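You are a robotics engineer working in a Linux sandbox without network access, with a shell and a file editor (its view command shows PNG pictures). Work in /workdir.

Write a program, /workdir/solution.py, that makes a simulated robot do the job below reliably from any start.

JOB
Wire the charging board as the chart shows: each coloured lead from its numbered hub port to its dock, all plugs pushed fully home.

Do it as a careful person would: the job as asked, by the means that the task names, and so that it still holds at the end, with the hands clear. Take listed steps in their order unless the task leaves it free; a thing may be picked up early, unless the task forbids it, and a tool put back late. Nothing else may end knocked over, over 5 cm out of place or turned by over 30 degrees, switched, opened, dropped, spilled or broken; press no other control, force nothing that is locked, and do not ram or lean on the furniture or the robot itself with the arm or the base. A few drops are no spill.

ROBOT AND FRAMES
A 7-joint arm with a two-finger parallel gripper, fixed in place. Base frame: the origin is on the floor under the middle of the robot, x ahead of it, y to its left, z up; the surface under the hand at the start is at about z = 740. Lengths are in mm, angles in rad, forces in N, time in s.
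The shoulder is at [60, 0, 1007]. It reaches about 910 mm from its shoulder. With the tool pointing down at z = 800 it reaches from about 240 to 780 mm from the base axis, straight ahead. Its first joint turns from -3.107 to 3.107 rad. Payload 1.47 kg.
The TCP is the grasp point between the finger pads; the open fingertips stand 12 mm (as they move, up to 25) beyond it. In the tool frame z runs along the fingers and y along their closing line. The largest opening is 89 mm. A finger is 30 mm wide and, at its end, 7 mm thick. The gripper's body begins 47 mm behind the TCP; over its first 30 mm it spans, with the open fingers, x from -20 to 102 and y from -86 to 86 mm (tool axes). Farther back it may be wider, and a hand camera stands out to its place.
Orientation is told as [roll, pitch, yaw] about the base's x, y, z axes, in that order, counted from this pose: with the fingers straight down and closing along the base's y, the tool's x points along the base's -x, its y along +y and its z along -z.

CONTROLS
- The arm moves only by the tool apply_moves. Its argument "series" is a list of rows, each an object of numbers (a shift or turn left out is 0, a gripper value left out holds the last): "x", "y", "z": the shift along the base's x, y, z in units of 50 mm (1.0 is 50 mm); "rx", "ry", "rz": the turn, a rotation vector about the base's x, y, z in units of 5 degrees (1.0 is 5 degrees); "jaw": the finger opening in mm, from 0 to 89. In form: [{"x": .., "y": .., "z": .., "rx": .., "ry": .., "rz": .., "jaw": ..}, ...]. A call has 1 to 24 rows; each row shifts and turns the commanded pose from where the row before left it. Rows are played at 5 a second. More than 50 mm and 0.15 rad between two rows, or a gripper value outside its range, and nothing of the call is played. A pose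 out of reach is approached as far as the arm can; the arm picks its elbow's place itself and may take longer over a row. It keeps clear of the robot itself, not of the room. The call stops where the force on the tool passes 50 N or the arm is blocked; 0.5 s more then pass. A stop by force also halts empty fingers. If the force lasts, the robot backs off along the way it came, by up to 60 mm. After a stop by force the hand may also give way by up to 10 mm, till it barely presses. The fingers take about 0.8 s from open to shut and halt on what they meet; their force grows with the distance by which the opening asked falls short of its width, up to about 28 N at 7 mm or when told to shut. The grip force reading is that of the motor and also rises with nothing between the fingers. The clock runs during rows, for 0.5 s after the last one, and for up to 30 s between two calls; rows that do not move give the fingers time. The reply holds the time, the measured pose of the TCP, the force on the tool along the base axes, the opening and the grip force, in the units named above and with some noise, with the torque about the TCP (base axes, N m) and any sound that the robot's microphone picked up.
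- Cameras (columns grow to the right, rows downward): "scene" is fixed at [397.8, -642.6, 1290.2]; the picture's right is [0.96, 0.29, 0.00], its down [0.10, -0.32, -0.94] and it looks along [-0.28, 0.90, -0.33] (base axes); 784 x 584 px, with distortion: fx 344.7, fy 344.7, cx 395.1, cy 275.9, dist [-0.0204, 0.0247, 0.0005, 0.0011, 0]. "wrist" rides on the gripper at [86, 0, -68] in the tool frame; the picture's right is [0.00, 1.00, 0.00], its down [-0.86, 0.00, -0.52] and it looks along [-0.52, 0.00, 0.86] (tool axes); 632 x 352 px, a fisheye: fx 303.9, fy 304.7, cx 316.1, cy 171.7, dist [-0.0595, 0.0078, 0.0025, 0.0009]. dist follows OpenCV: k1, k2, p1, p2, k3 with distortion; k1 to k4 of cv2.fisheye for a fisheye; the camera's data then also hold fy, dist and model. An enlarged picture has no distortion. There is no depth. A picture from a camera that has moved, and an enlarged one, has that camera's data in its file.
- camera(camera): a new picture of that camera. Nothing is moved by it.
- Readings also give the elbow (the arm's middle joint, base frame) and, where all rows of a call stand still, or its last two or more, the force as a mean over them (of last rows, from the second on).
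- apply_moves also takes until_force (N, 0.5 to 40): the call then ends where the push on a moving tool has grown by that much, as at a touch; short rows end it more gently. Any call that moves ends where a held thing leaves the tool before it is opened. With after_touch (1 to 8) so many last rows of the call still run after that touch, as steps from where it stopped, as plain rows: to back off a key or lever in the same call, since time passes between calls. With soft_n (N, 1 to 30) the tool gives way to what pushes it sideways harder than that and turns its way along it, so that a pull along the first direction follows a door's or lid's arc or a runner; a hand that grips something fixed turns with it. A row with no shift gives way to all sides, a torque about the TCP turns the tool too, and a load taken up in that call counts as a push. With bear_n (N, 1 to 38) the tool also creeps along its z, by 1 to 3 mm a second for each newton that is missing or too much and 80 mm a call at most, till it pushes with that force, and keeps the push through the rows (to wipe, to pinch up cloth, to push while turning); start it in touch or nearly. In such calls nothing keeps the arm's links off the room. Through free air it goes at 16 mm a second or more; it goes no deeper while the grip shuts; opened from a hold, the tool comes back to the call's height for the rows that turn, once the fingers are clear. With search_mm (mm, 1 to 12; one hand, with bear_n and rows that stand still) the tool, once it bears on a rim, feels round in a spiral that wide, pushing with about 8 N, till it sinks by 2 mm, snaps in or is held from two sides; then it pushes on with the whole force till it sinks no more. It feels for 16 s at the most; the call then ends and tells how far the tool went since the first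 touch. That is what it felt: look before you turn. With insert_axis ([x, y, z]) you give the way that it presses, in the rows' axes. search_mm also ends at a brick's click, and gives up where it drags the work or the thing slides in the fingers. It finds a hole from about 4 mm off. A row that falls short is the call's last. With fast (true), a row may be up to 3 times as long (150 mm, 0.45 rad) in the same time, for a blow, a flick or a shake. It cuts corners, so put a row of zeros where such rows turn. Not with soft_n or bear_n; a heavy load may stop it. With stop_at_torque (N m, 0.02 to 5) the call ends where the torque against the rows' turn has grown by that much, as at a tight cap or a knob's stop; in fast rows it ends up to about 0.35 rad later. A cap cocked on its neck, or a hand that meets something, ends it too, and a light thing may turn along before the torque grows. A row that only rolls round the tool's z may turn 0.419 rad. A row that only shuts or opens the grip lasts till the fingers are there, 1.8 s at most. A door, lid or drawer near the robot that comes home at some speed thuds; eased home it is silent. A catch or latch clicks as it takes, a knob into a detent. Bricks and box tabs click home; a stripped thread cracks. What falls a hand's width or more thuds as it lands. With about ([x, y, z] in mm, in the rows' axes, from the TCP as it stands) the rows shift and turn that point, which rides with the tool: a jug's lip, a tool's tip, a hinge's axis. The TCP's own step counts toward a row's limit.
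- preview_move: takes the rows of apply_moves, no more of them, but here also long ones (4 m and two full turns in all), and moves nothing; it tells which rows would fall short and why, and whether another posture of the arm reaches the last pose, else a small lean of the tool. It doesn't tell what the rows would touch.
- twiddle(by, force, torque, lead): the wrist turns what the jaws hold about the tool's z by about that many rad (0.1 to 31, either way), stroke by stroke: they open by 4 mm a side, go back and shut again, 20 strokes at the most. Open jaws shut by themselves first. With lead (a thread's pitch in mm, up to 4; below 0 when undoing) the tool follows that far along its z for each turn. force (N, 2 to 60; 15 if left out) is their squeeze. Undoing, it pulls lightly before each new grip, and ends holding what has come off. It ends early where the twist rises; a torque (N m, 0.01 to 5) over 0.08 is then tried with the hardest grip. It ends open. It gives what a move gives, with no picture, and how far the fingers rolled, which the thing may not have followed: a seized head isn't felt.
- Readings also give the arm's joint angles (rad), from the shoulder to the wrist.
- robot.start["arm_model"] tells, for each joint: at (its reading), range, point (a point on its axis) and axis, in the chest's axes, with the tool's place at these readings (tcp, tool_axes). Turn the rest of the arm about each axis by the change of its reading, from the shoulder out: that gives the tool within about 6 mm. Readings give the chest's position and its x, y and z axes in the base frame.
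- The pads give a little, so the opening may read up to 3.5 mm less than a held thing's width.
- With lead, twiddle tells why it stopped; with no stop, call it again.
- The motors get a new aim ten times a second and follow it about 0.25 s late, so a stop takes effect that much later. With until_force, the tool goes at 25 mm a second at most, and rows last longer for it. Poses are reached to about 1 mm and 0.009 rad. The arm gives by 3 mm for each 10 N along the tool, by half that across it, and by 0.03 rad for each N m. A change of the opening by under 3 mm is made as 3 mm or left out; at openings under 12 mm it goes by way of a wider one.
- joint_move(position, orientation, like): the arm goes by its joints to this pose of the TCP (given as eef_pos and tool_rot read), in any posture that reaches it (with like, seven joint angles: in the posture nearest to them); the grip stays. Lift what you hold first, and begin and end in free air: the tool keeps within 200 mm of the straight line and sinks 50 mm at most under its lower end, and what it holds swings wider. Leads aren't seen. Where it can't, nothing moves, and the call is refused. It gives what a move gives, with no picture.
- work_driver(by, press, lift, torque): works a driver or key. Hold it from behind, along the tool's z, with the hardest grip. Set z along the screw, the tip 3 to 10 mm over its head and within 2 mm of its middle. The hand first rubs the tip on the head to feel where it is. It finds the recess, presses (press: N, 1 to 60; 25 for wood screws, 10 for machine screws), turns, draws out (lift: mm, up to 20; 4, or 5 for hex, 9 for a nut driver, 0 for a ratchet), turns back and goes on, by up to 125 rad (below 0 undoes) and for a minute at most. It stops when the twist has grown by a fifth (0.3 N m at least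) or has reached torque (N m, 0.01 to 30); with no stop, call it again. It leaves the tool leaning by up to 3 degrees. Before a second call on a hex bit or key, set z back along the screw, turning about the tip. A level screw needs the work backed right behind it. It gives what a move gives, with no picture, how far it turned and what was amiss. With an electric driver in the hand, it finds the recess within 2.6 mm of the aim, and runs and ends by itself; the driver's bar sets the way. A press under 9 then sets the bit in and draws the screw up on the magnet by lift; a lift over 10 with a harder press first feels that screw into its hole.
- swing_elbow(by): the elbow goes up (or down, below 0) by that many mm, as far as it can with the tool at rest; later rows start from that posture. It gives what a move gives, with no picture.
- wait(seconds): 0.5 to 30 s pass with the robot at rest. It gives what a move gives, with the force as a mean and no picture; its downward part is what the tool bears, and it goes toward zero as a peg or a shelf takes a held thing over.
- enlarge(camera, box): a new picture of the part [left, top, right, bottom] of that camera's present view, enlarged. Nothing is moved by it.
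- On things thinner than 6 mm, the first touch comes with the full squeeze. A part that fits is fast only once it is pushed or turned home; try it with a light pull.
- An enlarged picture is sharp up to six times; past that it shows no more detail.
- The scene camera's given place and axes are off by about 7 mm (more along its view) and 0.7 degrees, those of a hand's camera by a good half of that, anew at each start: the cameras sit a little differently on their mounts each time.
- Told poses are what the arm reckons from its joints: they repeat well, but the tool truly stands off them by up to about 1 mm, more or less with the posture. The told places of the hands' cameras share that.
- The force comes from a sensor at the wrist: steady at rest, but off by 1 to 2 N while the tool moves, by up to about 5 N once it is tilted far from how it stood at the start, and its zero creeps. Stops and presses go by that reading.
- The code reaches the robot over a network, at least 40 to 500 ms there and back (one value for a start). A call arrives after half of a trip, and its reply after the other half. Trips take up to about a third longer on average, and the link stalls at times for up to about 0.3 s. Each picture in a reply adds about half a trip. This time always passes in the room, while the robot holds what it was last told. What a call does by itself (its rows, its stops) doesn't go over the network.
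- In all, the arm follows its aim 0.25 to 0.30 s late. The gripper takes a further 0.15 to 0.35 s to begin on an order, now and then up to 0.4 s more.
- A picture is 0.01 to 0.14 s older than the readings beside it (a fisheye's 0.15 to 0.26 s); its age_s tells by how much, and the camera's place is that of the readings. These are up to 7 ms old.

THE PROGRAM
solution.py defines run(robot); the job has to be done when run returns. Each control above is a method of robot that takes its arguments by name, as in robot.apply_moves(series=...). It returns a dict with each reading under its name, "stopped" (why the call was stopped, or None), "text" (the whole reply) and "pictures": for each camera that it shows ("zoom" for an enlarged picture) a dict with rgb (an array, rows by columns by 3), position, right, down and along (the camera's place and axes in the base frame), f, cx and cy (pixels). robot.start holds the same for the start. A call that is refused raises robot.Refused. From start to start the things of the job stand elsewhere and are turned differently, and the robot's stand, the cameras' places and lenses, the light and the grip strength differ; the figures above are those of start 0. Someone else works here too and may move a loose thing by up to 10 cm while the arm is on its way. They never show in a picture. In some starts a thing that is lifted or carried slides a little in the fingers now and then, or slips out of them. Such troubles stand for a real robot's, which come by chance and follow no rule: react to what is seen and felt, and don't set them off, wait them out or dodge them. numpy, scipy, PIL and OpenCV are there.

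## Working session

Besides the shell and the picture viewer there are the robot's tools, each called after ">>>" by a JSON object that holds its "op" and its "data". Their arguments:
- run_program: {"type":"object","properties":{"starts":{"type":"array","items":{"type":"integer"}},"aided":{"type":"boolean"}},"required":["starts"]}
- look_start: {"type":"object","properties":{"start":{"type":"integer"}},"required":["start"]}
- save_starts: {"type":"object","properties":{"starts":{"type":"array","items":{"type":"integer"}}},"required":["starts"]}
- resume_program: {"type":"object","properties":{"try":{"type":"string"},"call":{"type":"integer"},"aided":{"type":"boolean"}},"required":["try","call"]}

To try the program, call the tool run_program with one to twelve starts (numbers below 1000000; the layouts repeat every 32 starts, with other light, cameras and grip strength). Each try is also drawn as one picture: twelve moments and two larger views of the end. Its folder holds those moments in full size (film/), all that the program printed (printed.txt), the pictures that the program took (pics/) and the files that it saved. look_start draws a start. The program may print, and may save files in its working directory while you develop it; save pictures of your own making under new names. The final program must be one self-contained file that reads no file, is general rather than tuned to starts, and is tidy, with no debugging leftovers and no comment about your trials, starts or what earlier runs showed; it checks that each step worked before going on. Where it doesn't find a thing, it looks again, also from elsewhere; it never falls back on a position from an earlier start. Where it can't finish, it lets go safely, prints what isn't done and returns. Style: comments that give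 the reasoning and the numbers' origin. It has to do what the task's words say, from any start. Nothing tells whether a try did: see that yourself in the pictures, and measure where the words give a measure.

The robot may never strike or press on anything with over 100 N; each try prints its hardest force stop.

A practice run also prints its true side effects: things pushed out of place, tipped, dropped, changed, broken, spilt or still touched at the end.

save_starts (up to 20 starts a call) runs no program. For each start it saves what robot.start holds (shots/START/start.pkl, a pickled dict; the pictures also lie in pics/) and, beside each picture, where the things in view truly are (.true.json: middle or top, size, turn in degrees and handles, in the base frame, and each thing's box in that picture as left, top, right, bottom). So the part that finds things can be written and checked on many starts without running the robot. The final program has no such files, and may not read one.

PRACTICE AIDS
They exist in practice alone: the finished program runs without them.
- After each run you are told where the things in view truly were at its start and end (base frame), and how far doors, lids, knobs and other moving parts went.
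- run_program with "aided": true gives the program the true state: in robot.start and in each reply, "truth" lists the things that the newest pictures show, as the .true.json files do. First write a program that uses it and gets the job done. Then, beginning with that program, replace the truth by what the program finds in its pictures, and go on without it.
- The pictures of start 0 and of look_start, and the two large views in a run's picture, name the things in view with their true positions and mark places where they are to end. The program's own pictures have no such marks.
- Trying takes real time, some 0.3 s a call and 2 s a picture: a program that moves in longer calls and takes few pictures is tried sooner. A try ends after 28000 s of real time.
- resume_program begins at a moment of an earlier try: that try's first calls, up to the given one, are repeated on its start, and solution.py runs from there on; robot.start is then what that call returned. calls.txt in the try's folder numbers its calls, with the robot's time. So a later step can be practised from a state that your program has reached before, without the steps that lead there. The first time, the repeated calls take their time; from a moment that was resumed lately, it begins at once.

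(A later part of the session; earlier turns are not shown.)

```bash
cd /workdir; cat dev/src/10_head.py dev/src/20_view.py dev/src/30_hand.py dev/src/40_board.py
```

```text
"""Wire the charging board: each lead from its hub port to its dock."""
from itertools import product

import cv2
import numpy as np
from scipy.optimize import least_squares
from scipy.spatial.transform import Rotation

UP = np.array([0.0, 0.0, 1.0])
TABLE = 740.0
SOCKET_Z = TABLE + 40
BOX_TOP = TABLE + 66
PLANK_TOP = TABLE + 14
PLANK_HALF = 378.0
PORTS = {1: -60.0, 2: -20.0, 3: 20.0, 4: 60.0}
DOCKS = {"toothbrush": -300.0, "face brush": -170.0, "lash curler": 170.0, "flosser": 300.0}
SHOULDER = np.array([60.0, 0.0, 1007.0])
TOOL_DOWN = np.diag([-1.0, 1.0, -1.0])
FINGERTIP = 25.2
COLOURS = {"red": 1, "orange": 2, "green": 3, "blue": 4}


class Trouble(Exception):
    """A step did not work; the text says what was seen or felt."""


def heading(yaw):
    return np.array([np.cos(yaw), np.sin(yaw), 0.0])


def bearing(point):
    return np.arctan2(point[1] - SHOULDER[1], point[0] - SHOULDER[0])


def radius(points):
    return np.linalg.norm((points - SHOULDER)[..., :2], axis=-1)


def wrap(angle):
    return (angle + np.pi) % (2 * np.pi) - np.pi


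def attitude(yaw, rise=0.0, roll=0.0):
    """Axes (ahead, left, up) of a thing that heads along yaw with its nose raised by rise."""
    return Rotation.from_euler("ZXY", [yaw, roll, -rise]).as_matrix()


def at_height(point, z):
    return np.array([point[0], point[1], z], float)


class View:
    """A picture with its camera's geometry."""

    def __init__(self, picture, tool=np.eye(3), mount=np.zeros(6), white=np.ones(3)):
        self.picture = picture
        self.rgb = picture["rgb"]
        self.colours = lead_colours(self.rgb / white)
        self.tool = tool
        self.remount(mount)

    def remount(self, mount):
        """Correct the told camera by a shift (mm) and a turn (rad), both in tool axes."""
        told = np.array([self.picture[k] for k in ("right", "down", "along")])
        self.centre = self.picture["position"] + self.tool @ mount[:3]
        self.axes = Rotation.from_rotvec(self.tool @ mount[3:]).apply(told)

    def project(self, points):
        p = self.picture
        x, y, z = np.moveaxis((np.asarray(points) - self.centre) @ self.axes.T, -1, 0)
        r = np.hypot(x, y) + 1e-9
        angle = np.minimum(np.arctan2(r, z), 1.4)
        if p.get("model") == "fisheye":
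            spread = angle * np.polyval(np.r_[p["dist"][::-1], 1], angle ** 2)
        else:
            spread = np.tan(angle)
        return np.stack([p["cx"] + p["f"] * spread * x / r,
                         p["cy"] + p.get("fy", p["f"]) * spread * y / r], -1)

    def sample(self, points, image=None, how=cv2.INTER_LINEAR):
        """The picture (or a map of its size) at a grid of points; 0 where it ends."""
        uv = self.project(points).astype(np.float32)
        return cv2.remap(self.rgb if image is None else image, uv[..., 0], uv[..., 1], how)

    def scale(self, point):
        """Millimetres per pixel at a point."""
        return np.linalg.norm(point - self.centre) / self.picture["f"]


def hsv(rgb):
    return cv2.split(cv2.cvtColor(rgb.astype(np.float32) / 255, cv2.COLOR_RGB2HSV))


def white_of(rgb):
    """The camera's colour cast, taken from the grey table."""
    _, saturation, value = hsv(rgb)
    grey = np.median(rgb[(saturation < 0.25) & (value > 0.3) & (value < 0.9)], axis=0)
    return grey / grey.mean()


def lead_colours(rgb):
    """For each pixel the number of the lead whose colour it has, or 0."""
    hue, saturation, value = hsv(cv2.GaussianBlur(rgb, (0, 0), 0.7))
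    hue = (hue + 60) % 360 - 60
    tests = {"red": (abs(hue) < 11) & (saturation > 0.38),
             "orange": (hue >= 11) & (hue < 19 + 13 * saturation) & (saturation > 0.42),
             "green": (abs(hue - 120) < 22) & (saturation > 0.28),
             "blue": (abs(hue - 219) < 14) & (saturation > 0.34)}
    return sum(COLOURS[name] * (test & (value > 0.12)) for name, test in tests.items()).astype(np.uint8)


def grid(origin, first, firsts, second, seconds):
    """Points of a plane: columns step along the first direction, rows along the second."""
    return origin + firsts[None, :, None] * first + seconds[:, None, None] * second


def span(low, high, step):
    return np.arange(low, high + step / 2, step)


class Hand:
    """The arm's moves and the wrist camera."""

    LAST_JOINT = 2.95

    def __init__(self, robot):
        self.robot = robot
        self.mount = np.zeros(6)
        self.white = np.ones(3)
        self.heard = ""
        self.read(robot.start)
        told = View(robot.start["pictures"]["wrist"])
        self.lens = dict(told.picture, position=(told.centre - self.pos) @ self.tool,
                         **dict(zip(("right", "down", "along"), told.axes @ self.tool)))

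    def read(self, reply):
        self.reply = reply
        self.pos = np.array(reply["eef_pos"], float)
        self.axes = Rotation.from_euler("xyz", reply["tool_rot"]).as_matrix()
        self.tool = self.axes @ TOOL_DOWN
        yaw, self.roll, pitch = Rotation.from_matrix(self.axes).as_euler("ZXY")
        self.tilt = -pitch
        expected = bearing(self.pos) - np.pi - reply["joint angles"][6]
        self.yaw = expected + wrap(yaw - expected)
        self.force = np.array(reply.get("mean force", reply["force"]), float)
        self.width = reply["grip_width"]
        self.heard += " ".join(line for line in reply["text"].splitlines() if line.startswith("heard"))

    def play(self, steps, jaw=None, settle=0, **options):
        """Play rows of (shift in mm, turn in rad); True if nothing stopped them."""
        units = np.repeat([50.0, np.radians(5)], 3)
        steps = list(steps) + [np.zeros(6)] * settle
        rows = [dict(zip(("x", "y", "z", "rx", "ry", "rz"), map(float, s / units))) for s in steps]
        if jaw is not None:
            rows[0]["jaw"] = float(jaw)
        self.read(self.robot.apply_moves(series=rows, **options))
        return not self.reply["stopped"]

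    def shift(self, by, rows=1, **options):
        return self.play([np.r_[np.asarray(by) / rows, 0, 0, 0]] * rows, **options)

    def set_jaw(self, opening, rows=4):
        self.play([], jaw=opening, settle=rows)

    def overrun(self, pos, yaw):
        """How far the last joint would pass its range with the elbow upright."""
        return max(0.0, abs(bearing(pos) - np.pi - yaw) - self.LAST_JOINT)

    def unwound(self, pos, yaw, slack=0.0, near=None):
        """That heading, counted so that the last joint gets there: the nearest within slack."""
        near = self.yaw if near is None else near
        options = near + wrap(yaw - near) + 2 * np.pi * np.array([0, -1, 1])
        return min(options, key=lambda y: (max(self.overrun(pos, y), slack), abs(y - near)))

    def nearest(self, yaw):
        return self.yaw + wrap(yaw - self.yaw)

    def move(self, pos, yaw=None, tilt=None, roll=0.0, step=40.0, settle=1, **options):
        """Go straight to a pose; True if it was reached."""
        pos = np.asarray(pos, float)
        goal = np.array([self.yaw if yaw is None else yaw, self.tilt if tilt is None else tilt, roll])
        for _ in range(6):
            now = np.array([self.yaw, self.tilt, self.roll])
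            count = int(np.ceil(max(np.linalg.norm(pos - self.pos) / step, np.linalg.norm(goal - now) / 0.14, 1)))
            last = count + settle <= 24
            turns = [attitude(*(now + (goal - now) * k / count)) for k in range(min(count, 24 if last else 20) + 1)]
            steps = [np.r_[(pos - self.pos) / count, Rotation.from_matrix(b @ a.T).as_rotvec()]
                     for a, b in zip(turns, turns[1:])]
            if not self.play(steps, settle=settle if last else 1, **options):
                return False
            if last:
                break
        return np.linalg.norm(pos - self.pos) < 6 and abs(goal[0] - self.yaw) < 0.05

    def straighten(self, pos, yaw, tilt):
        """Go to a pose in free air by the joints, into the posture with the elbow upright."""
        upright = [bearing(pos), -0.4, 0.0, 2.2, 0.0, 1.1, wrap(bearing(pos) - np.pi - yaw)]
        orientation = Rotation.from_matrix(attitude(yaw, tilt)).as_euler("xyz")
        try:
            self.read(self.robot.joint_move(position=pos.tolist(), orientation=orientation.tolist(), like=upright))
        except self.robot.Refused as refusal:
            print(refusal)

    def look(self):
        return View(self.robot.camera(camera="wrist")["pictures"]["wrist"], self.tool, self.mount)

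    def zoom(self, point, radius):
        """An enlarged picture of what lies within radius of a point."""
        lens = dict(self.lens, position=self.pos + self.tool @ self.lens["position"],
                    **{k: self.tool @ self.lens[k] for k in ("right", "down", "along")})
        view = View(lens, self.tool, self.mount)
        half = np.clip(lens["f"] * np.arctan(radius / np.linalg.norm(point - view.centre)), 50, 200)
        size = np.array(view.rgb.shape[1::-1])
        middle = np.clip(view.project(point), 20, size - 20)
        half = np.minimum(half, np.minimum(middle, size - middle))
        reply = self.robot.enlarge(camera="wrist", box=np.r_[middle - half, middle + half].tolist())
        return View(reply["pictures"]["zoom"], self.tool, self.mount, self.white)


class Board:
    """The board's frame: u to the right along it, n into its faces, from the hub's middle."""

    def __init__(self, x, y, yaw):
        self.yaw = yaw
        self.origin = np.array([x, y, 0.0])
        self.u, self.n = heading(yaw - np.pi / 2), heading(yaw)

    def point(self, u, n, z):
        return self.origin + u * self.u + n * self.n + z * UP

    def local(self, points):
        return (np.asarray(points) - self.origin) @ np.array([self.u, self.n, UP]).T

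    def socket(self, u):
        return self.point(u, 0, SOCKET_Z)


def spot_board(views):
    """The board's rough pose and a score from 0 to 1, by its white, black and wooden parts."""
    step = 5.0
    xs = span(-900, 1000, step)
    layers = [(BOX_TOP, [(u, 40, 4, 36) for u in DOCKS.values()], "white", 0.3),
              (BOX_TOP, [(0, 78, 4, 70)], "black", 0.3),
              (PLANK_TOP - 5, [(u, 12, 0, 8) for u in (-360, -235, -105, 105, 235, 360)], "wood", 0.2),
              (SOCKET_Z, [(u, 40, -2, 2) for u in DOCKS.values()], "white", 0.1),
              (TABLE, [(0, 370, -45, -10)], "grey", 0.1)]
    maps = []
    for z, _, kind, _ in layers:
        points = grid(z * UP, heading(0), xs, heading(np.pi / 2), xs)
        votes = [(v.sample(points, surface_map(v.rgb, kind)), v.sample(points).max(-1) > 0) for v in views]
        maps.append(sum(v for v, _ in votes) / np.maximum(sum(seen for _, seen in votes), 1).astype(np.float32))
    best = (-1.0, None)
    offsets = span(-400, 400, step)
    around = grid(np.zeros(3), heading(0), offsets, heading(np.pi / 2), offsets)
    for yaw in np.radians(np.arange(0, 360, 2)):
        u, n, _ = np.moveaxis(Board(0, 0, yaw).local(around), -1, 0)
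        score = 0
        for seen, (_, patches, _, weight) in zip(maps, layers):
            kernel = sum((abs(u - middle) <= half) & (n >= near) & (n <= far) for middle, half, near, far in patches)
            score = score + weight * cv2.filter2D(seen, -1, kernel / kernel.sum(), borderType=cv2.BORDER_CONSTANT)
        score[points @ heading(yaw) < 300] = 0
        row, column = np.unravel_index(score.argmax(), score.shape)
        if score[row, column] > best[0]:
            best = (score[row, column], Board(xs[column], xs[row], yaw))
    return best


def surface_map(rgb, kind):
    hue, saturation, value = hsv(rgb)
    plain = (saturation < 0.25) & (value > 0.25)
    value = value / np.median(value[plain])
    return {"white": np.clip((value - 0.95) / 0.25, 0, 1) * (saturation < 0.3),
            "black": (value < 0.6) & (value > 0.05) & (saturation < 0.35),
            "wood": (abs(hue - 35) < 12) & (saturation > 0.35),
            "grey": plain & (abs(value - 0.9) < 0.3)}[kind].astype(np.float32)


def find_socket(view, board, u, reach):
    """Where on the face the socket expected at u appears, within reach (mm), or None."""
    step = 0.125
    half = 8.5 if u in PORTS.values() else 6.5 if abs(u) < 200 else 5.25
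    a, b = np.meshgrid(span(-half, half, step), span(-5, 5, step))
    if u in PORTS.values():
        pattern = np.exp(-np.maximum(abs(a) - 7.1, abs(b) - 3.25) ** 2 / 0.4)
    elif abs(u) < 200:
        pattern = np.clip(2 * np.maximum(abs(a) - 5.0, abs(b) - 2.1), -1, 1)
    else:
        pattern = np.clip(2 * (np.hypot(a, b) - 3.6), -1, 1)
    face = grid(board.socket(u), board.u, span(-half - reach, half + reach, step), UP, span(-5 - reach, 5 + reach, step))
    grey = cv2.cvtColor(view.sample(face), cv2.COLOR_RGB2GRAY).astype(np.float32)
    match = cv2.matchTemplate(grey, pattern.astype(np.float32), cv2.TM_CCOEFF_NORMED)
    _, score, _, (column, row) = cv2.minMaxLoc(match)
    if score < (0.55 if u in PORTS.values() else 0.8):
        return None
    return face[row + a.shape[0] // 2, column + a.shape[1] // 2]


def fit_board(sightings, board):
    """The board's pose, the wrist camera's mounting error and the misfit (mm) of each sighting."""
    def misfit(x):
        guess, out = Board(*x[:3]), []
        for view, u, pixel in sightings:
            view.remount(x[3:])
            socket = guess.socket(u)
            out.extend((view.project(socket) - pixel) * view.scale(socket))
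        prior = (x - start) / [30, 30, 0.1, 4, 4, 4, 0.007, 0.007, 0.007]
        return np.r_[out, 0.2 * prior]

    start = np.r_[board.origin[:2], board.yaw, np.zeros(6)]
    fit = least_squares(misfit, start, loss="soft_l1", f_scale=0.3, x_scale=[1, 1, .003, 1, 1, 1, .003, .003, .003])
    return Board(*fit.x[:3]), fit.x[3:], np.hypot(*fit.fun[:-9].reshape(-1, 2).T)
```

```bash
cd /workdir; cat dev/src/45_locate.py dev/src/50_plugs.py
```

```text
def locate_board(hand):
    """Find the board roughly, then fit it and the wrist camera's mount to its sockets."""
    views = [View(picture) for picture in hand.robot.start["pictures"].values()]
    score, board = spot_board(views)
    hand.move(at_height(hand.pos, max(hand.pos[2], 1090)), jaw=89)
    ahead = bearing(board.origin if score > 0.55 else hand.pos)
    for turn in (0.0, 0.6, -0.6, 1.2, -1.2):
        lookout = at_height(SHOULDER + 330 * heading(ahead + turn), 1090)
        hand.move(lookout, hand.unwound(lookout, ahead + turn - 0.25), 0.15)
        view = hand.look()
        score, board = spot_board([view])
        if score > 0.65:
            hand.white = white_of(view.rgb)
            try:
                return sight_sockets(hand, board)
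            except Trouble as trouble:
                print(trouble)
                hand.move(at_height(hand.pos - 60 * board.n, 1090), tilt=0.15)
    raise Trouble("the charging board was not found")


def sight_sockets(hand, board):
    tour = [(0.0, -0.35, 0.5, 100, 90), (-170.0, 0.0, 0.3, 100, 110), (-300.0, 0.3, 0.5, 90, 90),
            (0.0, -0.7, 0.15, 80, 110), (170.0, -0.7, 0.5, 90, 90), (300.0, -0.85, 0.3, 100, 110),
            (0.0, 0.8, 0.3, 130, 110)]
    sightings = []
    hand.move(board.point(0, -180, TABLE + 200), hand.unwound(board.origin, board.yaw - 0.35, 0.1), 0.3)
    for u, turn, tilt, back, height in tour:
        place = at_height(board.socket(u) - back * heading(board.yaw + turn), TABLE + height)
        yaw = hand.unwound(place, board.yaw + turn, 0.3)
        if abs(yaw - hand.yaw) > np.pi:
            hand.move(board.point(u, -180, TABLE + 130), yaw, tilt)
        hand.move(place, yaw, tilt, settle=2)
        view = hand.zoom(board.socket(u), 35 if u else 75)
        for socket in [u] if u else PORTS.values():
            seen = find_socket(view, board, socket, 16)
            if seen is not None:
                sightings.append((view, socket, view.project(seen)))
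        if sightings:
            board, hand.mount, misfit = fit_board(sightings, board)
    good = [s for s, miss in zip(sightings, misfit) if miss < 0.7] if sightings else []
    if len(good) < 7 or len({view for view, _, _ in good}) < 4:
        raise Trouble(f"only {len(good)} sightings of sockets agree")
    board, hand.mount, _ = fit_board(good, board)
    return board


BODY = 28.0
RELIEF = 10.0
CABLE = 4.0
CABLE_LENGTH = 420.0


def cone(front, front_radius, rear, rear_radius):
    angles = np.linspace(0, 2 * np.pi, 16, endpoint=False)
    return np.array([[x, radius * np.cos(a), radius * np.sin(a)]
                     for x, radius in ((front, front_radius), (rear, rear_radius)) for a in angles])


class Kind:
    """The shape of a plug: its coloured body and strain relief, each as a convex set of points."""

    def __init__(self, name, width, height, tip):
        self.name, self.width, self.height, self.tip = name, width, height, tip
        if width == height:
            body = cone(0, width / 2, -BODY, width / 2)
        else:
            corners = np.array(list(product((-1, 1), repeat=3))) * (np.array([BODY, width, height]) / 2 - 1.9)
            rounding = np.array([d for d in product((-1, 0, 1), repeat=3) if any(d)])
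            rounding = 1.9 * rounding / np.linalg.norm(rounding, axis=1, keepdims=True)
            body = (corners[:, None] + rounding).reshape(-1, 3) - [BODY / 2, 0, 0]
        self.parts = [body, cone(-BODY, 4.2, -BODY - RELIEF, 2.7)]


USB_A = Kind("USB-A", 17.0, 10.0, 9.0)
USB_C = Kind("USB-C", 13.0, 10.0, 6.0)
BARREL = Kind("barrel", 11.5, 11.5, 10.0)


class Plug:
    """A plug's pose: the middle of its body's front face and its axes (ahead, left, up)."""

    def __init__(self, colour, kind, front, axes, support=0.0):
        self.colour, self.kind, self.front, self.axes, self.support = colour, kind, front, axes, support
        self.yaw = np.arctan2(axes[1, 0], axes[0, 0])
        self.rise = np.arcsin(axes[2, 0])
        self.roll = np.arctan2(axes[2, 1], axes[2, 2])
        self.on_side = abs(self.roll) > np.pi / 4
        self.middle = self.along(-BODY / 2)
        self.tip = self.along(kind.tip)

    def along(self, x):
        return self.front + x * self.axes[:, 0]

    def placed(self, pos, axes):
        """This pose, given in a frame at pos with those axes, in the outer frame."""
        return Plug(self.colour, self.kind, pos + axes @ self.front, axes @ self.axes, self.support)

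    def seen_from(self, pos, axes):
        return self.placed(-pos @ axes, axes.T)

    def silhouette(self, view):
        mask = np.zeros(view.colours.shape, np.uint8)
        for part in self.kind.parts:
            corners = np.clip(view.project(self.front + part @ self.axes.T), -2000, 2000)
            cv2.fillConvexPoly(mask, cv2.convexHull(np.round(corners * 8).astype(np.int32)), 1, shift=3)
        return mask

    def fitted(self, view, spread, gripped=False):
        """The pose near this one at which the plug's outline lies on the edges of its colour.

        spread tells how far it may differ: along and about its own three axes (mm, rad).
        The result's support is the part of its outline that lies on such edges.
        """
        scale = view.scale(self.middle)
        other = (view.colours != COLOURS[self.colour]) & (view.colours > 0)
        other = cv2.dilate(other.astype(np.uint8), np.ones((5, 5), np.uint8)) > 0
        edge = rim((view.colours == COLOURS[self.colour]).astype(np.uint8)) & ~other

        def pose(x):
            axes = self.axes @ Rotation.from_rotvec(x[3:] * spread[3:]).as_matrix()
            return self.middle + self.axes @ (x[:3] * spread[:3]) + axes[:, 0] * BODY / 2, axes

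        def distances(x, pixels):
            front, axes = pose(x)
            outlines = [view.project(front + part @ axes.T) for part in self.kind.parts]
            return scale * (0.5 + np.min([hull_distance(pixels, outline) for outline in outlines], axis=0))

        def misfit(x, pixels, soft):
            return np.r_[soft * np.arctan(distances(x, pixels) / soft) * 30 / np.sqrt(len(pixels)), x]

        def usable(x, mask):
            pixels = np.argwhere(mask)[:, ::-1]
            if not gripped:
                return pixels
            front, axes = pose(x)
            half = self.kind.width / 2 - 1.2
            between = np.array(list(product((12, -BODY - RELIEF), (-half, half), (0,))))
            return pixels[hull_distance(pixels, view.project(front + between @ axes.T)) < 0]

        x = np.zeros(6)
        for gate, soft in ((6.0, 1.5), (3.0, 0.6), (1.0, 0.15)):
            pixels = usable(x, edge)
            near = pixels[abs(distances(x, pixels)) < gate]
            if len(near) < 20:
                return Plug(self.colour, self.kind, self.front, self.axes)
            near = near[::len(near) // 300 + 1]
            x = least_squares(misfit, x, args=(near, max(soft, scale / 2)), max_nfev=12).x
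        plug = Plug(self.colour, self.kind, *pose(x))
        columns, rows = usable(x, rim(plug.silhouette(view))).T
        away = cv2.distanceTransform((~edge).astype(np.uint8), cv2.DIST_L2, 3)
        plug.support = np.sum(away[rows, columns] < max(0.4 / scale, 1.2)) / max(len(rows), 1)
        return plug


def rim(mask):
    return mask > cv2.erode(mask, np.ones((3, 3), np.uint8))


def hull_distance(pixels, points):
    """How far each pixel lies outside the convex hull of the points (below 0: inside)."""
    corners = points[cv2.convexHull(points.astype(np.float32), returnPoints=False)[:, 0]]
    sides = np.roll(corners, -1, axis=0) - corners
    normals = sides[:, ::-1] * [1, -1] / (np.hypot(*sides.T)[:, None] + 1e-9)
    return (pixels @ normals.T - (corners * normals).sum(1)).max(1)


ON_TABLE = np.array([6.0, 6.0, 1.0, 0.1, 0.05, 0.3])
IN_HAND = np.array([3.0, 3.0, 2.0, 0.005, 0.15, 0.005])
IN_SOCKET = np.array([3.0, 3.0, 0.3, 0.02, 0.02, 0.15])


def lying(colour, kinds, front, yaw, view):
    """The kind of plug, flat or on its side, that best fits the picture near that place."""
    guesses = [Plug(colour, kind, at_height(front, TABLE + height / 2), attitude(yaw, 0, roll))
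               for kind in kinds for height, roll in {kind.width: np.pi / 2, kind.height: 0.0}.items()]
    return max((guess.fitted(view, ON_TABLE) for guess in guesses),
               key=lambda plug: plug.support - 0.05 * abs(plug.roll))


def in_fingers(plug, view):
    """The pose of a gripped plug, which may have slid along the pads since it was last seen."""
    fits = []
    for slide in (0, 4, -4, 8, -8):
        fits.append(Plug(plug.colour, plug.kind, plug.along(slide), plug.axes).fitted(view, IN_HAND, gripped=True))
        if fits[-1].support > 0.9:
            break
    return max(fits, key=lambda fit: fit.support)
```

```bash
cd /workdir; cat dev/src/60_survey.py
```

```text
class End:
    """One end of a lead, and the socket that it belongs in."""

    def __init__(self, colour, kind, u, name):
        self.colour, self.kind, self.u, self.name = colour, kind, u, name
        self.home = False
        self.other = None

    def __str__(self):
        return f"{self.colour} plug for {self.name}"

    def seated(self, board):
        return Plug(self.colour, self.kind, board.socket(self.u), attitude(board.yaw))


GRIP = 21.0


class Grasp:
    """Where the fingers come down on the table, their heading and their opening."""

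    def __init__(self, point, yaw, opening):
        self.point, self.yaw, self.opening = at_height(point, TABLE), yaw, opening

    def area(self, alongs, sides):
        return grid(self.point, heading(self.yaw), np.array(alongs), heading(self.yaw + np.pi / 2), np.array(sides))

    def tcp(self, tilt):
        """The TCP's place when the fingertips touch the table."""
        return self.point + UP * 15 * abs(np.sin(tilt)) + attitude(self.yaw, tilt)[:, 2] * FINGERTIP


def grasp_of(plug):
    return Grasp(plug.along(-GRIP), plug.yaw, (plug.kind.height if plug.on_side else plug.kind.width) + 10)


class Survey:
    """A map of the leads on the table before the board, at 1 mm a pixel."""

    US = span(-500, 500, 1)
    NS = span(-330, 10, 1)
    STATIONS = (-270, 0, 270)

    def __init__(self, views, board, ends, failed):
        self.board, self.views, self.failed = board, views, failed
        self.points = grid(board.point(0, 0, TABLE + 4), board.u, self.US, board.n, self.NS)
        self.edge = self.table_edge(views[1])
        self.seated = {}
        for end in ends:
            plug = end.seated(board).fitted(views[self.station(end.u)], IN_SOCKET)
            if plug.support > (0.35 if end.home else 0.6):
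                self.seated[end] = plug
        maps = [view.sample(self.points, view.colours, cv2.INTER_NEAREST) for view in views]
        self.colours = np.choose(self.station(self.US), maps)
        self.colours[self.NS > -1] = 0
        self.plugs = {}
        for colour in COLOURS:
            loose = [end for end in ends if end.colour == colour and end not in self.seated]
            if loose:
                self.assign(loose, [plug for view, u in zip(views, self.STATIONS) for plug in self.spot(view, u, loose)])

    def station(self, u):
        return np.argmin([abs(u - station) for station in self.STATIONS], axis=0)

    def table_edge(self, view):
        _, saturation, value = hsv(view.sample(self.points[:, abs(self.US) < 150]))
        grey = ((saturation < 0.22) & (value > 0.6 * np.median(value))).mean(axis=1) > 0.5
        return self.NS[np.argmax(np.cumsum(0.5 - grey))]

    def cells(self, points):
        """Row and column of the map for each point."""
        u, n, _ = np.moveaxis(self.board.local(points), -1, 0)
        return (np.clip(np.round(n - self.NS[0]).astype(int), 0, len(self.NS) - 1),
                np.clip(np.round(u - self.US[0]).astype(int), 0, len(self.US) - 1))

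    def spot(self, view, station, loose):
        """Plugs of a lead in one view: thick places of its colour, tried with a template and then fitted."""
        colour = loose[0].colour
        colours = view.colours.copy()
        for plug in self.seated.values():
            colours[cv2.dilate(plug.silhouette(view), np.ones((7, 7), np.uint8)) > 0] = 9
        colours = view.sample(self.points, colours, cv2.INTER_NEAREST)
        own = (colours == COLOURS[colour]).astype(np.float32)
        cover = np.maximum(own, 0.4 * (colours > 0))
        thick = (cv2.blur(own, (9, 9)) > 0.7) & (abs(self.US - station) < 160 + abs(self.US) // 4) & (self.NS[:, None] < 0)
        middles = self.points[::2, ::2][thick[::2, ::2]]
        if not len(middles):
            return []
        inside = list(product(range(-12, 13, 3), (-4, 0, 4))) + list(product(range(-27, -14, 2), (-1, 1)))
        outside = (list(product((17, 19), (-4, -2, 0, 2, 4))) + list(product((-25, -22, -19), (-8, -6, 6, 8)))
                   + list(product((-10, -3, 3, 10), (-12, 12))))
        yaws = np.radians(np.arange(0, 360, 7.5))
        scores = np.zeros((len(yaws), len(middles)))
        for score, yaw in zip(scores, yaws):
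            for offsets, seen, weight in ((inside, cover, 1.0), (outside, own, -0.7)):
                score += weight * seen[self.cells(middles[:, None] + offsets @ attitude(yaw)[:, :2].T)].mean(axis=1)
        found = []
        while scores.max() > 0.6 and len(found) < 5:
            i, j = np.unravel_index(scores.argmax(), scores.shape)
            front = middles[j] + heading(yaws[i]) * BODY / 2
            found.append(lying(colour, [end.kind for end in loose], front, yaws[i], view))
            scores[np.ix_(np.cos(yaws - yaws[i]) > 0, np.linalg.norm(middles - middles[j], axis=1) < 14)] = 0
        return found

    def assign(self, loose, found):
        taken = []
        for plug in sorted(found, key=lambda plug: -plug.support):
            end = next(end for end in loose if end.kind is plug.kind)
            if plug.support > 0.5 and end not in self.plugs and all(np.linalg.norm(plug.middle - t) > 10 for t in taken):
                self.plugs[end] = plug
                taken.append(plug.middle)

    def trace(self, plug):
        """Points 4 mm apart, from a plug's front along its cable for as long as that can be followed."""
        own = np.maximum(self.colours == COLOURS[plug.colour], 0.6 * (self.colours > 0))
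        own = cv2.GaussianBlur(own, (0, 0), 1.2)
        path = [at_height(plug.along(-x), TABLE) for x in span(0, BODY + 8, 4)]
        yaw, turns = plug.yaw + np.pi, span(-0.6, 0.6, 0.06)
        while len(path) < (CABLE_LENGTH + BODY) / 4:
            ways = np.array([heading(yaw + turn) for turn in turns])
            scores = own[self.cells(path[-1] + ways[:, None] * span(3, 13, 2)[:, None])].mean(axis=1) - 0.3 * turns ** 2
            if scores.max() < 0.35:
                break
            yaw += turns[scores.argmax()]
            path.append(path[-1] + 4 * heading(yaw))

    def reachable(self, grasp):
        """Whether the hand gets there past the board, the things on it and the seated plugs."""
        half = grasp.opening / 2
        knuckles = self.board.local(grasp.area((-15, 15), (-half - 52, half + 52)))
        body = self.board.local(grasp.area((-103, 55), (-86, 86)))
        u, n, _ = self.board.local(grasp.area((-17, 0, 17), span(-half - 34, half + 34, 4))).T
        return (knuckles[..., 1].max() < -3 and body[..., 1].max() < 36 + 40 * abs(np.sin(2 * (grasp.yaw - self.board.yaw)))
                and self.board.local(grasp.point)[1] > self.edge + 4 and radius(grasp.point) < 700
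                and not any(np.any((abs(u - end.u) < 11) & (n > -48)) for end in self.seated))

    def open_to(self, grasp, colour):
        """Whether the fingers would come down on the bare table, with that lead alone between them."""
        if any(np.linalg.norm(grasp.point - point) < 10 for point in self.failed) or not self.reachable(grasp):
            return False
        sides = span(-grasp.opening / 2 - 8, grasp.opening / 2 + 8, 1)
        seen = self.colours[self.cells(grasp.area(span(-17, 17, 1), sides))]
        own = (seen == COLOURS[colour]) & (abs(sides) < grasp.opening / 2 - 1)[:, None]
        return np.sum((seen > 0) & ~own) < 8

    def can_grip(self, end):
        return end in self.plugs and self.open_to(grasp_of(self.plugs[end]), end.colour)

    def pinch_at(self, point, yaw, width, colour):
        """The narrowest free grasp on a lead that runs through the point along yaw, or None."""
        ways = product((10, 18, 28), (0, 0.3, -0.3, 0.55, -0.55), (0, np.pi))
        grasps = (Grasp(point, yaw + twist + flip, width + gap) for gap, twist, flip in ways)
        return next((grasp for grasp in grasps if self.open_to(grasp, colour)), None)

    def pinches(self, end, dice):
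        """Free grasps on a lead, each with the path from the plug to it where that could be followed."""
        found = []
        path = self.trace(self.plugs[end]) if end in self.plugs else []
        for i in range(5, len(path) - 4):
            chord = path[i - 4] - path[i + 4]
            grasp = self.pinch_at(path[i], np.arctan2(chord[1], chord[0]), end.kind.width if i < 12 else CABLE, end.colour)
            if grasp is not None:
                found.append((grasp, path[:i + 1]))
            if len(found) > 24:
                break
        if found:
            return found[::4]
        own = self.points[self.colours == COLOURS[end.colour]]
        for point in dice.permutation(own)[:60]:
            near = own[np.linalg.norm(own - point, axis=1) < 12]
            way = np.linalg.svd(near - near.mean(axis=0), full_matrices=False)[2][0]
            grasp = self.pinch_at(near.mean(axis=0), np.arctan2(way[1], way[0]), CABLE, end.colour)
            if grasp is not None and self.board.local(point)[1] < -70:
                return [(grasp, None)]
        return []

    def room(self, gone):
        """For each cell, how far it is from the board, the table's edge and the leads, but for what is gone."""
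        room = cv2.distanceTransform(((self.colours == 0) | gone).astype(np.uint8), cv2.DIST_L2, 3)
        return np.minimum(room, np.minimum(-55 - self.NS, self.NS - self.edge)[:, None])

    def places(self, margin):
        """Points of the table, 10 mm apart, that the arm reaches with ease."""
        places = self.points[::10, ::10].reshape(-1, 3) - 4 * UP
        u, n, _ = self.board.local(places).T
        return places[(abs(u) < 450) & (n < -90) & (n > self.edge + margin) & (radius(places) < 650)]

    def landing(self, end, dice):
        """Where the lead's other plug is to lie once this end is plugged in."""
        places = self.places(50)
        room = self.room(self.colours == COLOURS[end.colour])[self.cells(places)]
        chord = np.linalg.norm(places - self.board.point(end.u, -40, TABLE), axis=1)
        onward = np.linalg.norm(places - self.board.point(end.other.u, -150, TABLE), axis=1)
        scores = (np.minimum(room, 70) - 0.5 * np.maximum(chord - 330, 0) - 0.25 * np.maximum(220 - chord, 0)
                  - 0.02 * onward + dice.normal(0, 1, len(places)))
        log('  landing', self.board.local(places[scores.argmax()]), f'room {room[scores.argmax()]:.0f} chord {chord[scores.argmax()]:.0f}') #DEV
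        return places[scores.argmax()]

    def plan_pull(self, ends, dice):
        """A pinch on a lead and a place to draw it to, such that one of these plugs comes to lie in the clear."""
        places = self.places(60)
        plans = []
        for end in ends:
            own = self.colours == COLOURS[end.colour]
            tether = np.linalg.norm(places - self.board.point(end.other.u, -40, TABLE), axis=1) * (end.other in self.seated)
            for grasp, path in self.pinches(end, dice):
                way = places - grasp.point
                distance = np.linalg.norm(way, axis=1) + 1e-6
                if path is None:
                    scores = np.minimum(self.room(own)[self.cells(places)], 50) / 2 - 0.2 * abs(distance - 150) - np.maximum(tether - 250, 0)
                else:
                    stretch = cv2.polylines(np.zeros_like(self.colours), [np.array(self.cells(path)[::-1], np.int32).T], False, 1, 40)
                    room = self.room(own & (stretch > 0))
                    length = 4.0 * (len(path) - 6)
                    back = path[5] - places
                    apart = np.linalg.norm(back, axis=1, keepdims=True) + 1e-6
                    stiff = np.exp(-(length / 90) ** 2)
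                    ends_at = stiff * (path[5] + way) + (1 - stiff) * (places + back * np.minimum(length / apart, 1))
                    along = way @ (path[-1] - path[-5]) / (16 * distance)
                    scores = (np.minimum(room[self.cells(ends_at)], 50) + 0.3 * np.minimum(room[self.cells(places)], 25)
                              - 0.04 * distance - 0.04 * length + 15 * np.minimum(along - 0.3, 0) - 100 * (distance < 40)
                              - 0.2 * np.maximum(distance - 220, 0) - np.maximum(tether + length - CABLE_LENGTH + 50, 0))
                scores += dice.normal(0, 1.5, len(places))
                plans.append((scores.max(), grasp, places[scores.argmax()]))
        if not plans:
            raise Trouble(f"the {ends[0].colour} lead has no free place to take hold of")
        return max(plans, key=lambda plan: plan[0])[1:]
```

```bash
cd /workdir; cat dev/src/70_job.py
```

```text
TILT = 0.14
HOIST_TILT = 0.7
HANG = 490.0
GAP = 1.5


class Job:
    def __init__(self, hand, board, wiring):
        self.hand, self.board = hand, board
        self.dice = np.random.default_rng(0)
        self.failed = []
        self.grasp = None
        self.on_top = None
        self.leads = []
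        for port, (colour, dock) in wiring.items():
            small = USB_C if abs(DOCKS[dock]) < 200 else BARREL
            lead = End(colour, small, DOCKS[dock], dock), End(colour, USB_A, PORTS[port], f"port {port}")
            lead[0].other, lead[1].other = lead[::-1]
            self.leads.append(lead)
        self.ends = [end for lead in self.leads for end in lead]

    def work(self):
        lead, tries = None, 0
        for _ in range(60):
            try:
                survey = self.survey()
                if all(end.home for end in self.ends):
                    dev_survey(self, survey, []) #DEV
                    return
                if lead is None or all(end.home for end in lead) or tries == 12:
                    lead, tries = self.choose(survey, lead), 0
                dev_survey(self, survey, [lead[0].colour]) #DEV
                tries += 1
                self.advance(lead, survey, tries)
            except Trouble as trouble:
                print(trouble)
                log('TROUBLE', trouble) #DEV
                if self.grasp is not None:
                    self.failed.append(self.grasp.point)
                self.let_go()

    def choose(self, survey, last):
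        """The lead to go on with: one that is begun, else the one nearest to the board."""
        def rank(lead):
            nearness = [self.board.local(survey.plugs[end].middle)[1] for end in lead if end in survey.plugs]
            return lead != last, any(end in survey.seated for end in lead), max(nearness, default=-400)

        return max((lead for lead in self.leads if not all(end.home for end in lead)), key=rank)

    def advance(self, lead, survey, tries):
        """Take the next step with a lead."""
        seated = [end for end in lead if end in survey.seated]
        ajar = [end for end in seated if not end.home]
        if ajar or seated and tries % 6 == 0:
            end = (ajar or seated)[0]
            held = self.draw_out(end, survey.seated[end])
            if not ajar:
                self.hoist(end, survey)
        else:
            loose = [end for end in lead if end not in seated]
            free = [end for end in loose if survey.can_grip(end)]
            if not free:
                return self.pull(*survey.plan_pull(loose, self.dice))
            end = min(free, key=lambda end: survey.plugs[end].on_side)
            plug = self.examine(end, survey.plugs[end])
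            if plug.on_side:
                return self.tip_over(plug)
            held = self.pick(plug)
            if seated or self.on_top == end.colour:
                self.carry(end)
            else:
                self.hoist(end, survey)
        self.connect(end, held)

    def survey(self):
        hand, board = self.hand, self.board
        self.grasp = None
        self.back_off()
        u = board.local(hand.pos)[0]
        hand.move(board.point(np.clip(u, -270, 270), -180, TABLE + 340), settle=0)
        views = {}
        for station in sorted(Survey.STATIONS, reverse=bool(u > 0)):
            lookout = board.point(station, -180, TABLE + 340)
            if not views:
                hand.straighten(lookout, board.yaw + np.pi, -0.31)
            if not hand.move(lookout, hand.unwound(lookout, board.yaw + np.pi), -0.31, jaw=89, settle=2):
                raise Trouble("the arm does not get to its lookout")
            views[station] = hand.zoom(board.point(station, -150, TABLE), 230)
        survey = Survey([views[u] for u in Survey.STATIONS], board, self.ends, self.failed)
        for end in self.ends:
            plug = survey.seated.get(end)
            end.home = end.home and plug is not None and board.local(plug.front)[1] > -GAP and abs(wrap(plug.yaw - board.yaw)) < 0.13
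        return survey

    def back_off(self):
        """Straight up from among the leads, then away from the things on the board."""
        hand = self.hand
        u, n, z = self.board.local(hand.pos)
        if z < TABLE + 95:
            hand.move(at_height(hand.pos, TABLE + 95), step=12, settle=0)
        if n > -130:
            hand.move(self.board.point(u, -140, max(z, TABLE + 130)), settle=0)

    def socket_yaw(self, end):
        """The hand's heading at a socket, counted the way round that leaves the cable untwisted if it can."""
        socket = self.board.socket(end.u)
        near = bearing(socket) - np.pi + np.sign(end.u - end.other.u) * np.pi
        return self.hand.unwound(socket, self.board.yaw, 0.4 if end.other.home else 0.0, near)

    def hover(self, grasp, yaw, tilt, height=70):
        hand = self.hand
        self.grasp = grasp
        above = grasp.tcp(tilt)
        u, n, _ = self.board.local(above)
        hand.move(self.board.point(u, min(n, -130), TABLE + 170), yaw, tilt, jaw=grasp.opening, settle=0)
        if not hand.move(above + height * UP, yaw, tilt, step=25, settle=2):
            raise Trouble("the arm does not get over the lead")

    def close_on(self, grasp, tilt):
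        """Feel for the table and shut the fingers just above it."""
        hand = self.hand
        low = grasp.tcp(tilt)
        hand.move(low + 50 * UP, hand.nearest(grasp.yaw), tilt, jaw=grasp.opening, settle=0)
        if hand.move(low + 6 * UP, hand.nearest(grasp.yaw), tilt, step=5, until_force=2.5):
            hand.move(low - 4 * UP, hand.nearest(grasp.yaw), tilt, step=1.5, until_force=2.5)
        height = hand.pos[2] - low[2]
        log('  touch', f'{height:.1f}', (hand.pos - low) @ hand.axes) #DEV
        if height > 2.2:
            raise Trouble(f"the fingers met something {height:.0f} mm above the table")
        hand.shift(UP, settle=1)
        hand.set_jaw(0, 5)
        log('  grip', hand.width, hand.reply['finger_force']) #DEV
        if hand.width < 1.5:
            raise Trouble("the fingers shut on nothing")

    def guarded(self, pos, yaw=None, tilt=None, **options):
        """Move with a lead in hand; stop before a snag could draw a seated plug."""
        hand = self.hand
        stopped_at = None
        while not hand.move(pos, yaw, tilt, step=20, until_force=4, **options):
            log('  stop', self.board.local(hand.pos), hand.force, hand.width, (hand.reply["stopped"] or "")[:70]) #DEV
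            if hand.width < 1.5:
                raise Trouble("the lead slipped out of the fingers")
            if stopped_at is not None and np.linalg.norm(hand.pos - stopped_at) < 40:
                raise Trouble("the move with the lead is held up")
            stopped_at = hand.pos

    def let_go(self):
        """Lay down what the fingers hold, away from the board, and open them."""
        hand, board = self.hand, self.board
        if 1.5 < hand.width < 20 and hand.reply["finger_force"] > 5:
            u, n, z = board.local(hand.pos)
            if z > TABLE + FINGERTIP + 8:
                if n > -110:
                    hand.move(board.point(u, -110, z), step=10, until_force=15)
                if z > TABLE + 100:
                    hand.move(at_height(hand.pos, TABLE + 80), tilt=TILT, step=20)
                hand.move(at_height(hand.pos, TABLE + FINGERTIP - 2), step=5, until_force=2.5)
            hand.set_jaw(hand.width + 9)
        elif hand.width < 12:
            hand.set_jaw(14)
        self.back_off()

    def pull(self, grasp, place):
        hand = self.hand
        log('pull', self.board.local(grasp.point), f'{np.degrees(wrap(grasp.yaw - self.board.yaw)):.0f} {grasp.opening:.0f}', self.board.local(place)) #DEV
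        self.hover(grasp, hand.unwound(grasp.point, grasp.yaw), 0.0)
        self.close_on(grasp, 0.0)
        self.guarded(hand.pos + 25 * UP)
        self.guarded(place + (FINGERTIP + 35) * UP)
        self.let_go()

    def examine(self, end, plug):
        """Hover over a plug and find its pose anew from close by."""
        hand = self.hand
        log('connect', end) #DEV
        yaw = hand.unwound(plug.middle, plug.yaw, 0.15, self.socket_yaw(end))
        self.hover(grasp_of(plug), yaw, TILT)
        view = hand.zoom(plug.middle, 40)
        dump('h', view, self.board) #DEV
        before = plug #DEV
        plug = lying(end.colour, [end.kind, end.other.kind], plug.front, plug.yaw, view)
        log('  hover', plug.kind.name, f'{plug.support:.2f}', self.board.local(plug.middle), plug.middle - before.middle, np.degrees([plug.rise, plug.roll])) #DEV
        if plug.support < 0.6 or plug.kind is not end.kind:
            raise Trouble(f"the {end} is not where it was seen")
        return plug

    def tip_over(self, plug):
        """Roll a plug that lies on its narrow side past its balance, and let it fall flat."""
        hand, board = self.hand, self.board
        self.close_on(grasp_of(plug), 0.0)
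        self.guarded(hand.pos + 18 * UP)
        u, n, z = board.local(hand.pos)
        tips = board.point(u, min(n, -140), z - FINGERTIP)
        self.guarded(tips + FINGERTIP * UP)
        roll = self.dice.choice([-0.8, 0.8])
        log('  tip over', roll) #DEV
        self.guarded(tips + attitude(hand.yaw, 0, roll)[:, 2] * FINGERTIP, roll=roll)
        hand.set_jaw(hand.width + 14)
        hand.move(hand.pos + 50 * hand.axes[:, 2], roll=roll, step=10)

    def pick(self, plug):
        """Grip a plug by its body and lift it; returns its pose in the hand."""
        hand = self.hand
        self.close_on(grasp_of(plug), TILT)
        held = self.gripped(plug)
        self.guarded(hand.pos + 40 * UP)
        return held

    def hoist(self, end, survey):
        """Lift the lead till it hangs free, and lay it down on top of the others on the way to the socket."""
        hand, board = self.hand, self.board
        side = np.sign(bearing(board.socket(end.u)) - np.pi - self.socket_yaw(end))

        def over(spot, height):
            yaw = bearing(spot) - np.pi - side * 2.75
            return spot + 40 * heading(yaw) + height * UP, yaw

        u, n, _ = board.local(hand.pos)
        start = board.point(np.clip(u, -300, 300), np.clip(n, survey.edge + 80, -170), TABLE)
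        spot = survey.landing(end, self.dice)
        self.guarded(*over(start, 250), 0.3)
        self.guarded(*over(start, HANG + 45), HOIST_TILT)
        above, yaw = over(spot, HANG + 45)
        self.guarded(above, yaw, HOIST_TILT)
        self.guarded(above - 45 * UP)
        front = board.point(end.u, -120, TABLE + HANG)
        self.guarded(front - min(np.linalg.norm(front - hand.pos), HANG - 130) * UP, self.socket_yaw(end), 0.3)
        self.on_top = end.colour

    def carry(self, end):
        """Take a plug over the other leads to the front of its socket, with slack in its own."""
        hand, board = self.hand, self.board
        u, n, _ = board.local(hand.pos)
        u, n = np.array([u - end.other.u, n + 40]) * min(1, 300 / np.hypot(u - end.other.u, n + 40)) + [end.other.u, -40]
        self.guarded(board.point(u, min(n, -130), TABLE + 200))
        self.guarded(board.point(end.u, -130, TABLE + 170), self.socket_yaw(end))

    def gripped(self, plug):
        hand = self.hand
        if abs(hand.width - plug.kind.width) > 0.8:
            raise Trouble(f"the grip on the {plug.colour} plug reads {hand.width} mm")
        held = plug.seen_from(hand.pos, hand.axes)
        return Plug(plug.colour, plug.kind, held.front * [1, 0, 1], attitude(0, held.rise))

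    def draw_out(self, end, plug):
        """Take a plug that isn't fully home out of its socket; returns its pose in the hand."""
        hand = self.hand
        log('draw out', end, self.board.local(plug.front)) #DEV
        grasp, height = grasp_of(plug), SOCKET_Z - TABLE - 5
        self.hover(grasp, self.socket_yaw(end), TILT, height + 40)
        if not hand.move(grasp.tcp(TILT) + height * UP, step=5, until_force=4):
            raise Trouble(f"the fingers do not get round the {end}")
        hand.set_jaw(0, 5)
        held = self.gripped(plug)
        end.home = False
        hand.shift(-25 * self.board.n, 10, settle=1)
        self.guarded(hand.pos + 25 * UP)
        return held

    def connect(self, end, held):
        hand, board = self.hand, self.board
        socket = board.socket(end.u)
        self.guarded(self.place_for(held, socket - 60 * board.n + 40 * UP), self.socket_yaw(end), tilt_for(held))
        self.guarded(self.place_for(held, socket - 25 * board.n + 25 * UP))
        self.guarded(self.place_for(held, socket - 16 * board.n))
        for across, up in ((0, 0), (0, 0), (0, 1), (0, -1), (1, 0), (-1, 0)):
            held, target, ray = self.sight(end, held)
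            target = target + ray * self.feel_face(held, target) + across * board.u + up * UP
            if self.push_home(end, held, target):
                hand.set_jaw(end.kind.width + 9)
                end.home = True
                return
            hand.shift(-12 * board.n, 4, settle=1)
        raise Trouble(f"the {end} does not go in")

    def place_for(self, held, tip):
        """The TCP's place that puts the held plug's tip there, square to the board."""
        return tip - attitude(self.board.yaw, tilt_for(held)) @ held.tip

    def set_tip(self, held, tip, **options):
        return self.hand.move(self.place_for(held, tip), self.hand.nearest(self.board.yaw), tilt_for(held), **options)

    def sight(self, end, held):
        """From one picture: how the plug sits in the hand, where its socket is, and the line of sight."""
        hand, board = self.hand, self.board
        socket = board.socket(end.u)
        for _ in range(3):
            self.set_tip(held, socket - 10 * board.n, step=5, settle=2, until_force=4)
            view = hand.zoom(socket - 25 * board.n, 30)
            dump('s', view, board) #DEV
            plug = in_fingers(held.placed(hand.pos, hand.axes), view)
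            before = held #DEV
            held = plug.seen_from(hand.pos, hand.axes)
            seen = find_socket(view, board, end.u, 4)
            log('  sight', f'{plug.support:.2f}', held.tip, held.tip - before.tip, f'{np.degrees(plug.rise):.1f}', None if seen is None else board.local(seen) - [end.u, 0, SOCKET_Z], hand.width, np.round(hand.reply['joint angles'], 1)) #DEV
            if plug.support < 0.6 or abs(held.rise + tilt_for(held)) > 0.08 or held.front[0] < 17:
                raise Trouble(f"the {end} has slid in the fingers")
            if seen is not None and np.linalg.norm(plug.tip + 10 * board.n - seen) < 2.5:
                return held, seen, (seen - view.centre) / ((seen - view.centre) @ board.n)
        raise Trouble(f"the socket for the {end} is not to be seen")

    def offset(self, held, target):
        """The tip's place from target, along the board's axes."""
        tip = held.placed(self.hand.pos, self.hand.axes).tip
        return self.board.local(tip) - self.board.local(target)

    def feel_face(self, held, target):
        """How much farther than reckoned the tip goes till it touches the face above the socket."""
        hand, board = self.hand, self.board
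        self.set_tip(held, target + 8 * UP - 6 * board.n, step=4)
        self.set_tip(held, target + 8 * UP - 4 * board.n, settle=3)
        zero = hand.force #DEV
        hand.shift(11 * board.n, 22, until_force=2.5)
        hand.shift(1.5 * board.n, settle=2)
        deeper = self.offset(held, target)[1]
        log('  face', self.offset(held, target), f'{(hand.force - zero) @ board.n:.1f}') #DEV
        hand.shift(-6 * board.n, 2)
        if deeper > 6:
            raise Trouble("the tip did not meet the face where it should")
        return deeper

    def push_home(self, end, held, target):
        hand, board = self.hand, self.board
        axes = np.array([board.u, board.n, UP])
        self.set_tip(held, target - 5 * board.n, step=4)
        self.set_tip(held, target - 3 * board.n)
        self.set_tip(held, target - 1.5 * board.n, settle=3)
        zero, hand.heard = hand.force, ""
        trace = [self.offset(held, target)] #DEV
        for _ in range(24):
            side, push, lift = axes @ (hand.force - zero) * [1, -1, 1]
            depth = self.offset(held, target)[1]
            trace.append(f"{depth:.1f}/{push:.0f}" + '*' * ('snap' in hand.heard)) #DEV
            if "snap" in hand.heard and push > 15 or push > 38 or push > 14 and depth < 1.0 or depth > end.kind.tip + 3:
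                break
            hand.shift(np.array([0.3 * side, 2.2 if push > 2 else 1.2, 0.3 * lift + 0.4 * (push > 2)]) @ axes, settle=1)
        for _ in range(4):
            side, push, lift = axes @ (hand.force - zero)
            if max(abs(side), abs(push), abs(lift)) < 2:
                break
            hand.shift(np.array([0.3 * side, 0.45 * push + 0.17 * lift, 0.3 * lift + 0.17 * push]) @ axes, 2, settle=1)
        log('  push', *trace, 'end', self.offset(held, target), axes @ (hand.force - zero)) #DEV
        return "snap" in hand.heard and "pop" not in hand.heard


def tilt_for(held):
    """The hand's tilt that levels the held plug, as far as the hand's body stays off the docks."""
    return np.clip(-held.rise, 0.05, 0.3)


def run(robot):
    hand = Hand(robot)
    board = locate_board(hand)
    log('mount', hand.mount[:3], hand.mount[3:] * 100, board.origin, np.degrees(board.yaw)) #DEV
    wiring = {1: ("blue", "face brush"), 2: ("orange", "toothbrush"), 3: ("green", "flosser"), 4: ("red", "lash curler")}
    job = Job(hand, board, wiring)
    job.work()
    print('rounds', ROUND[0], 'left', [str(e) for e in job.ends if not e.home]) #DEV
```

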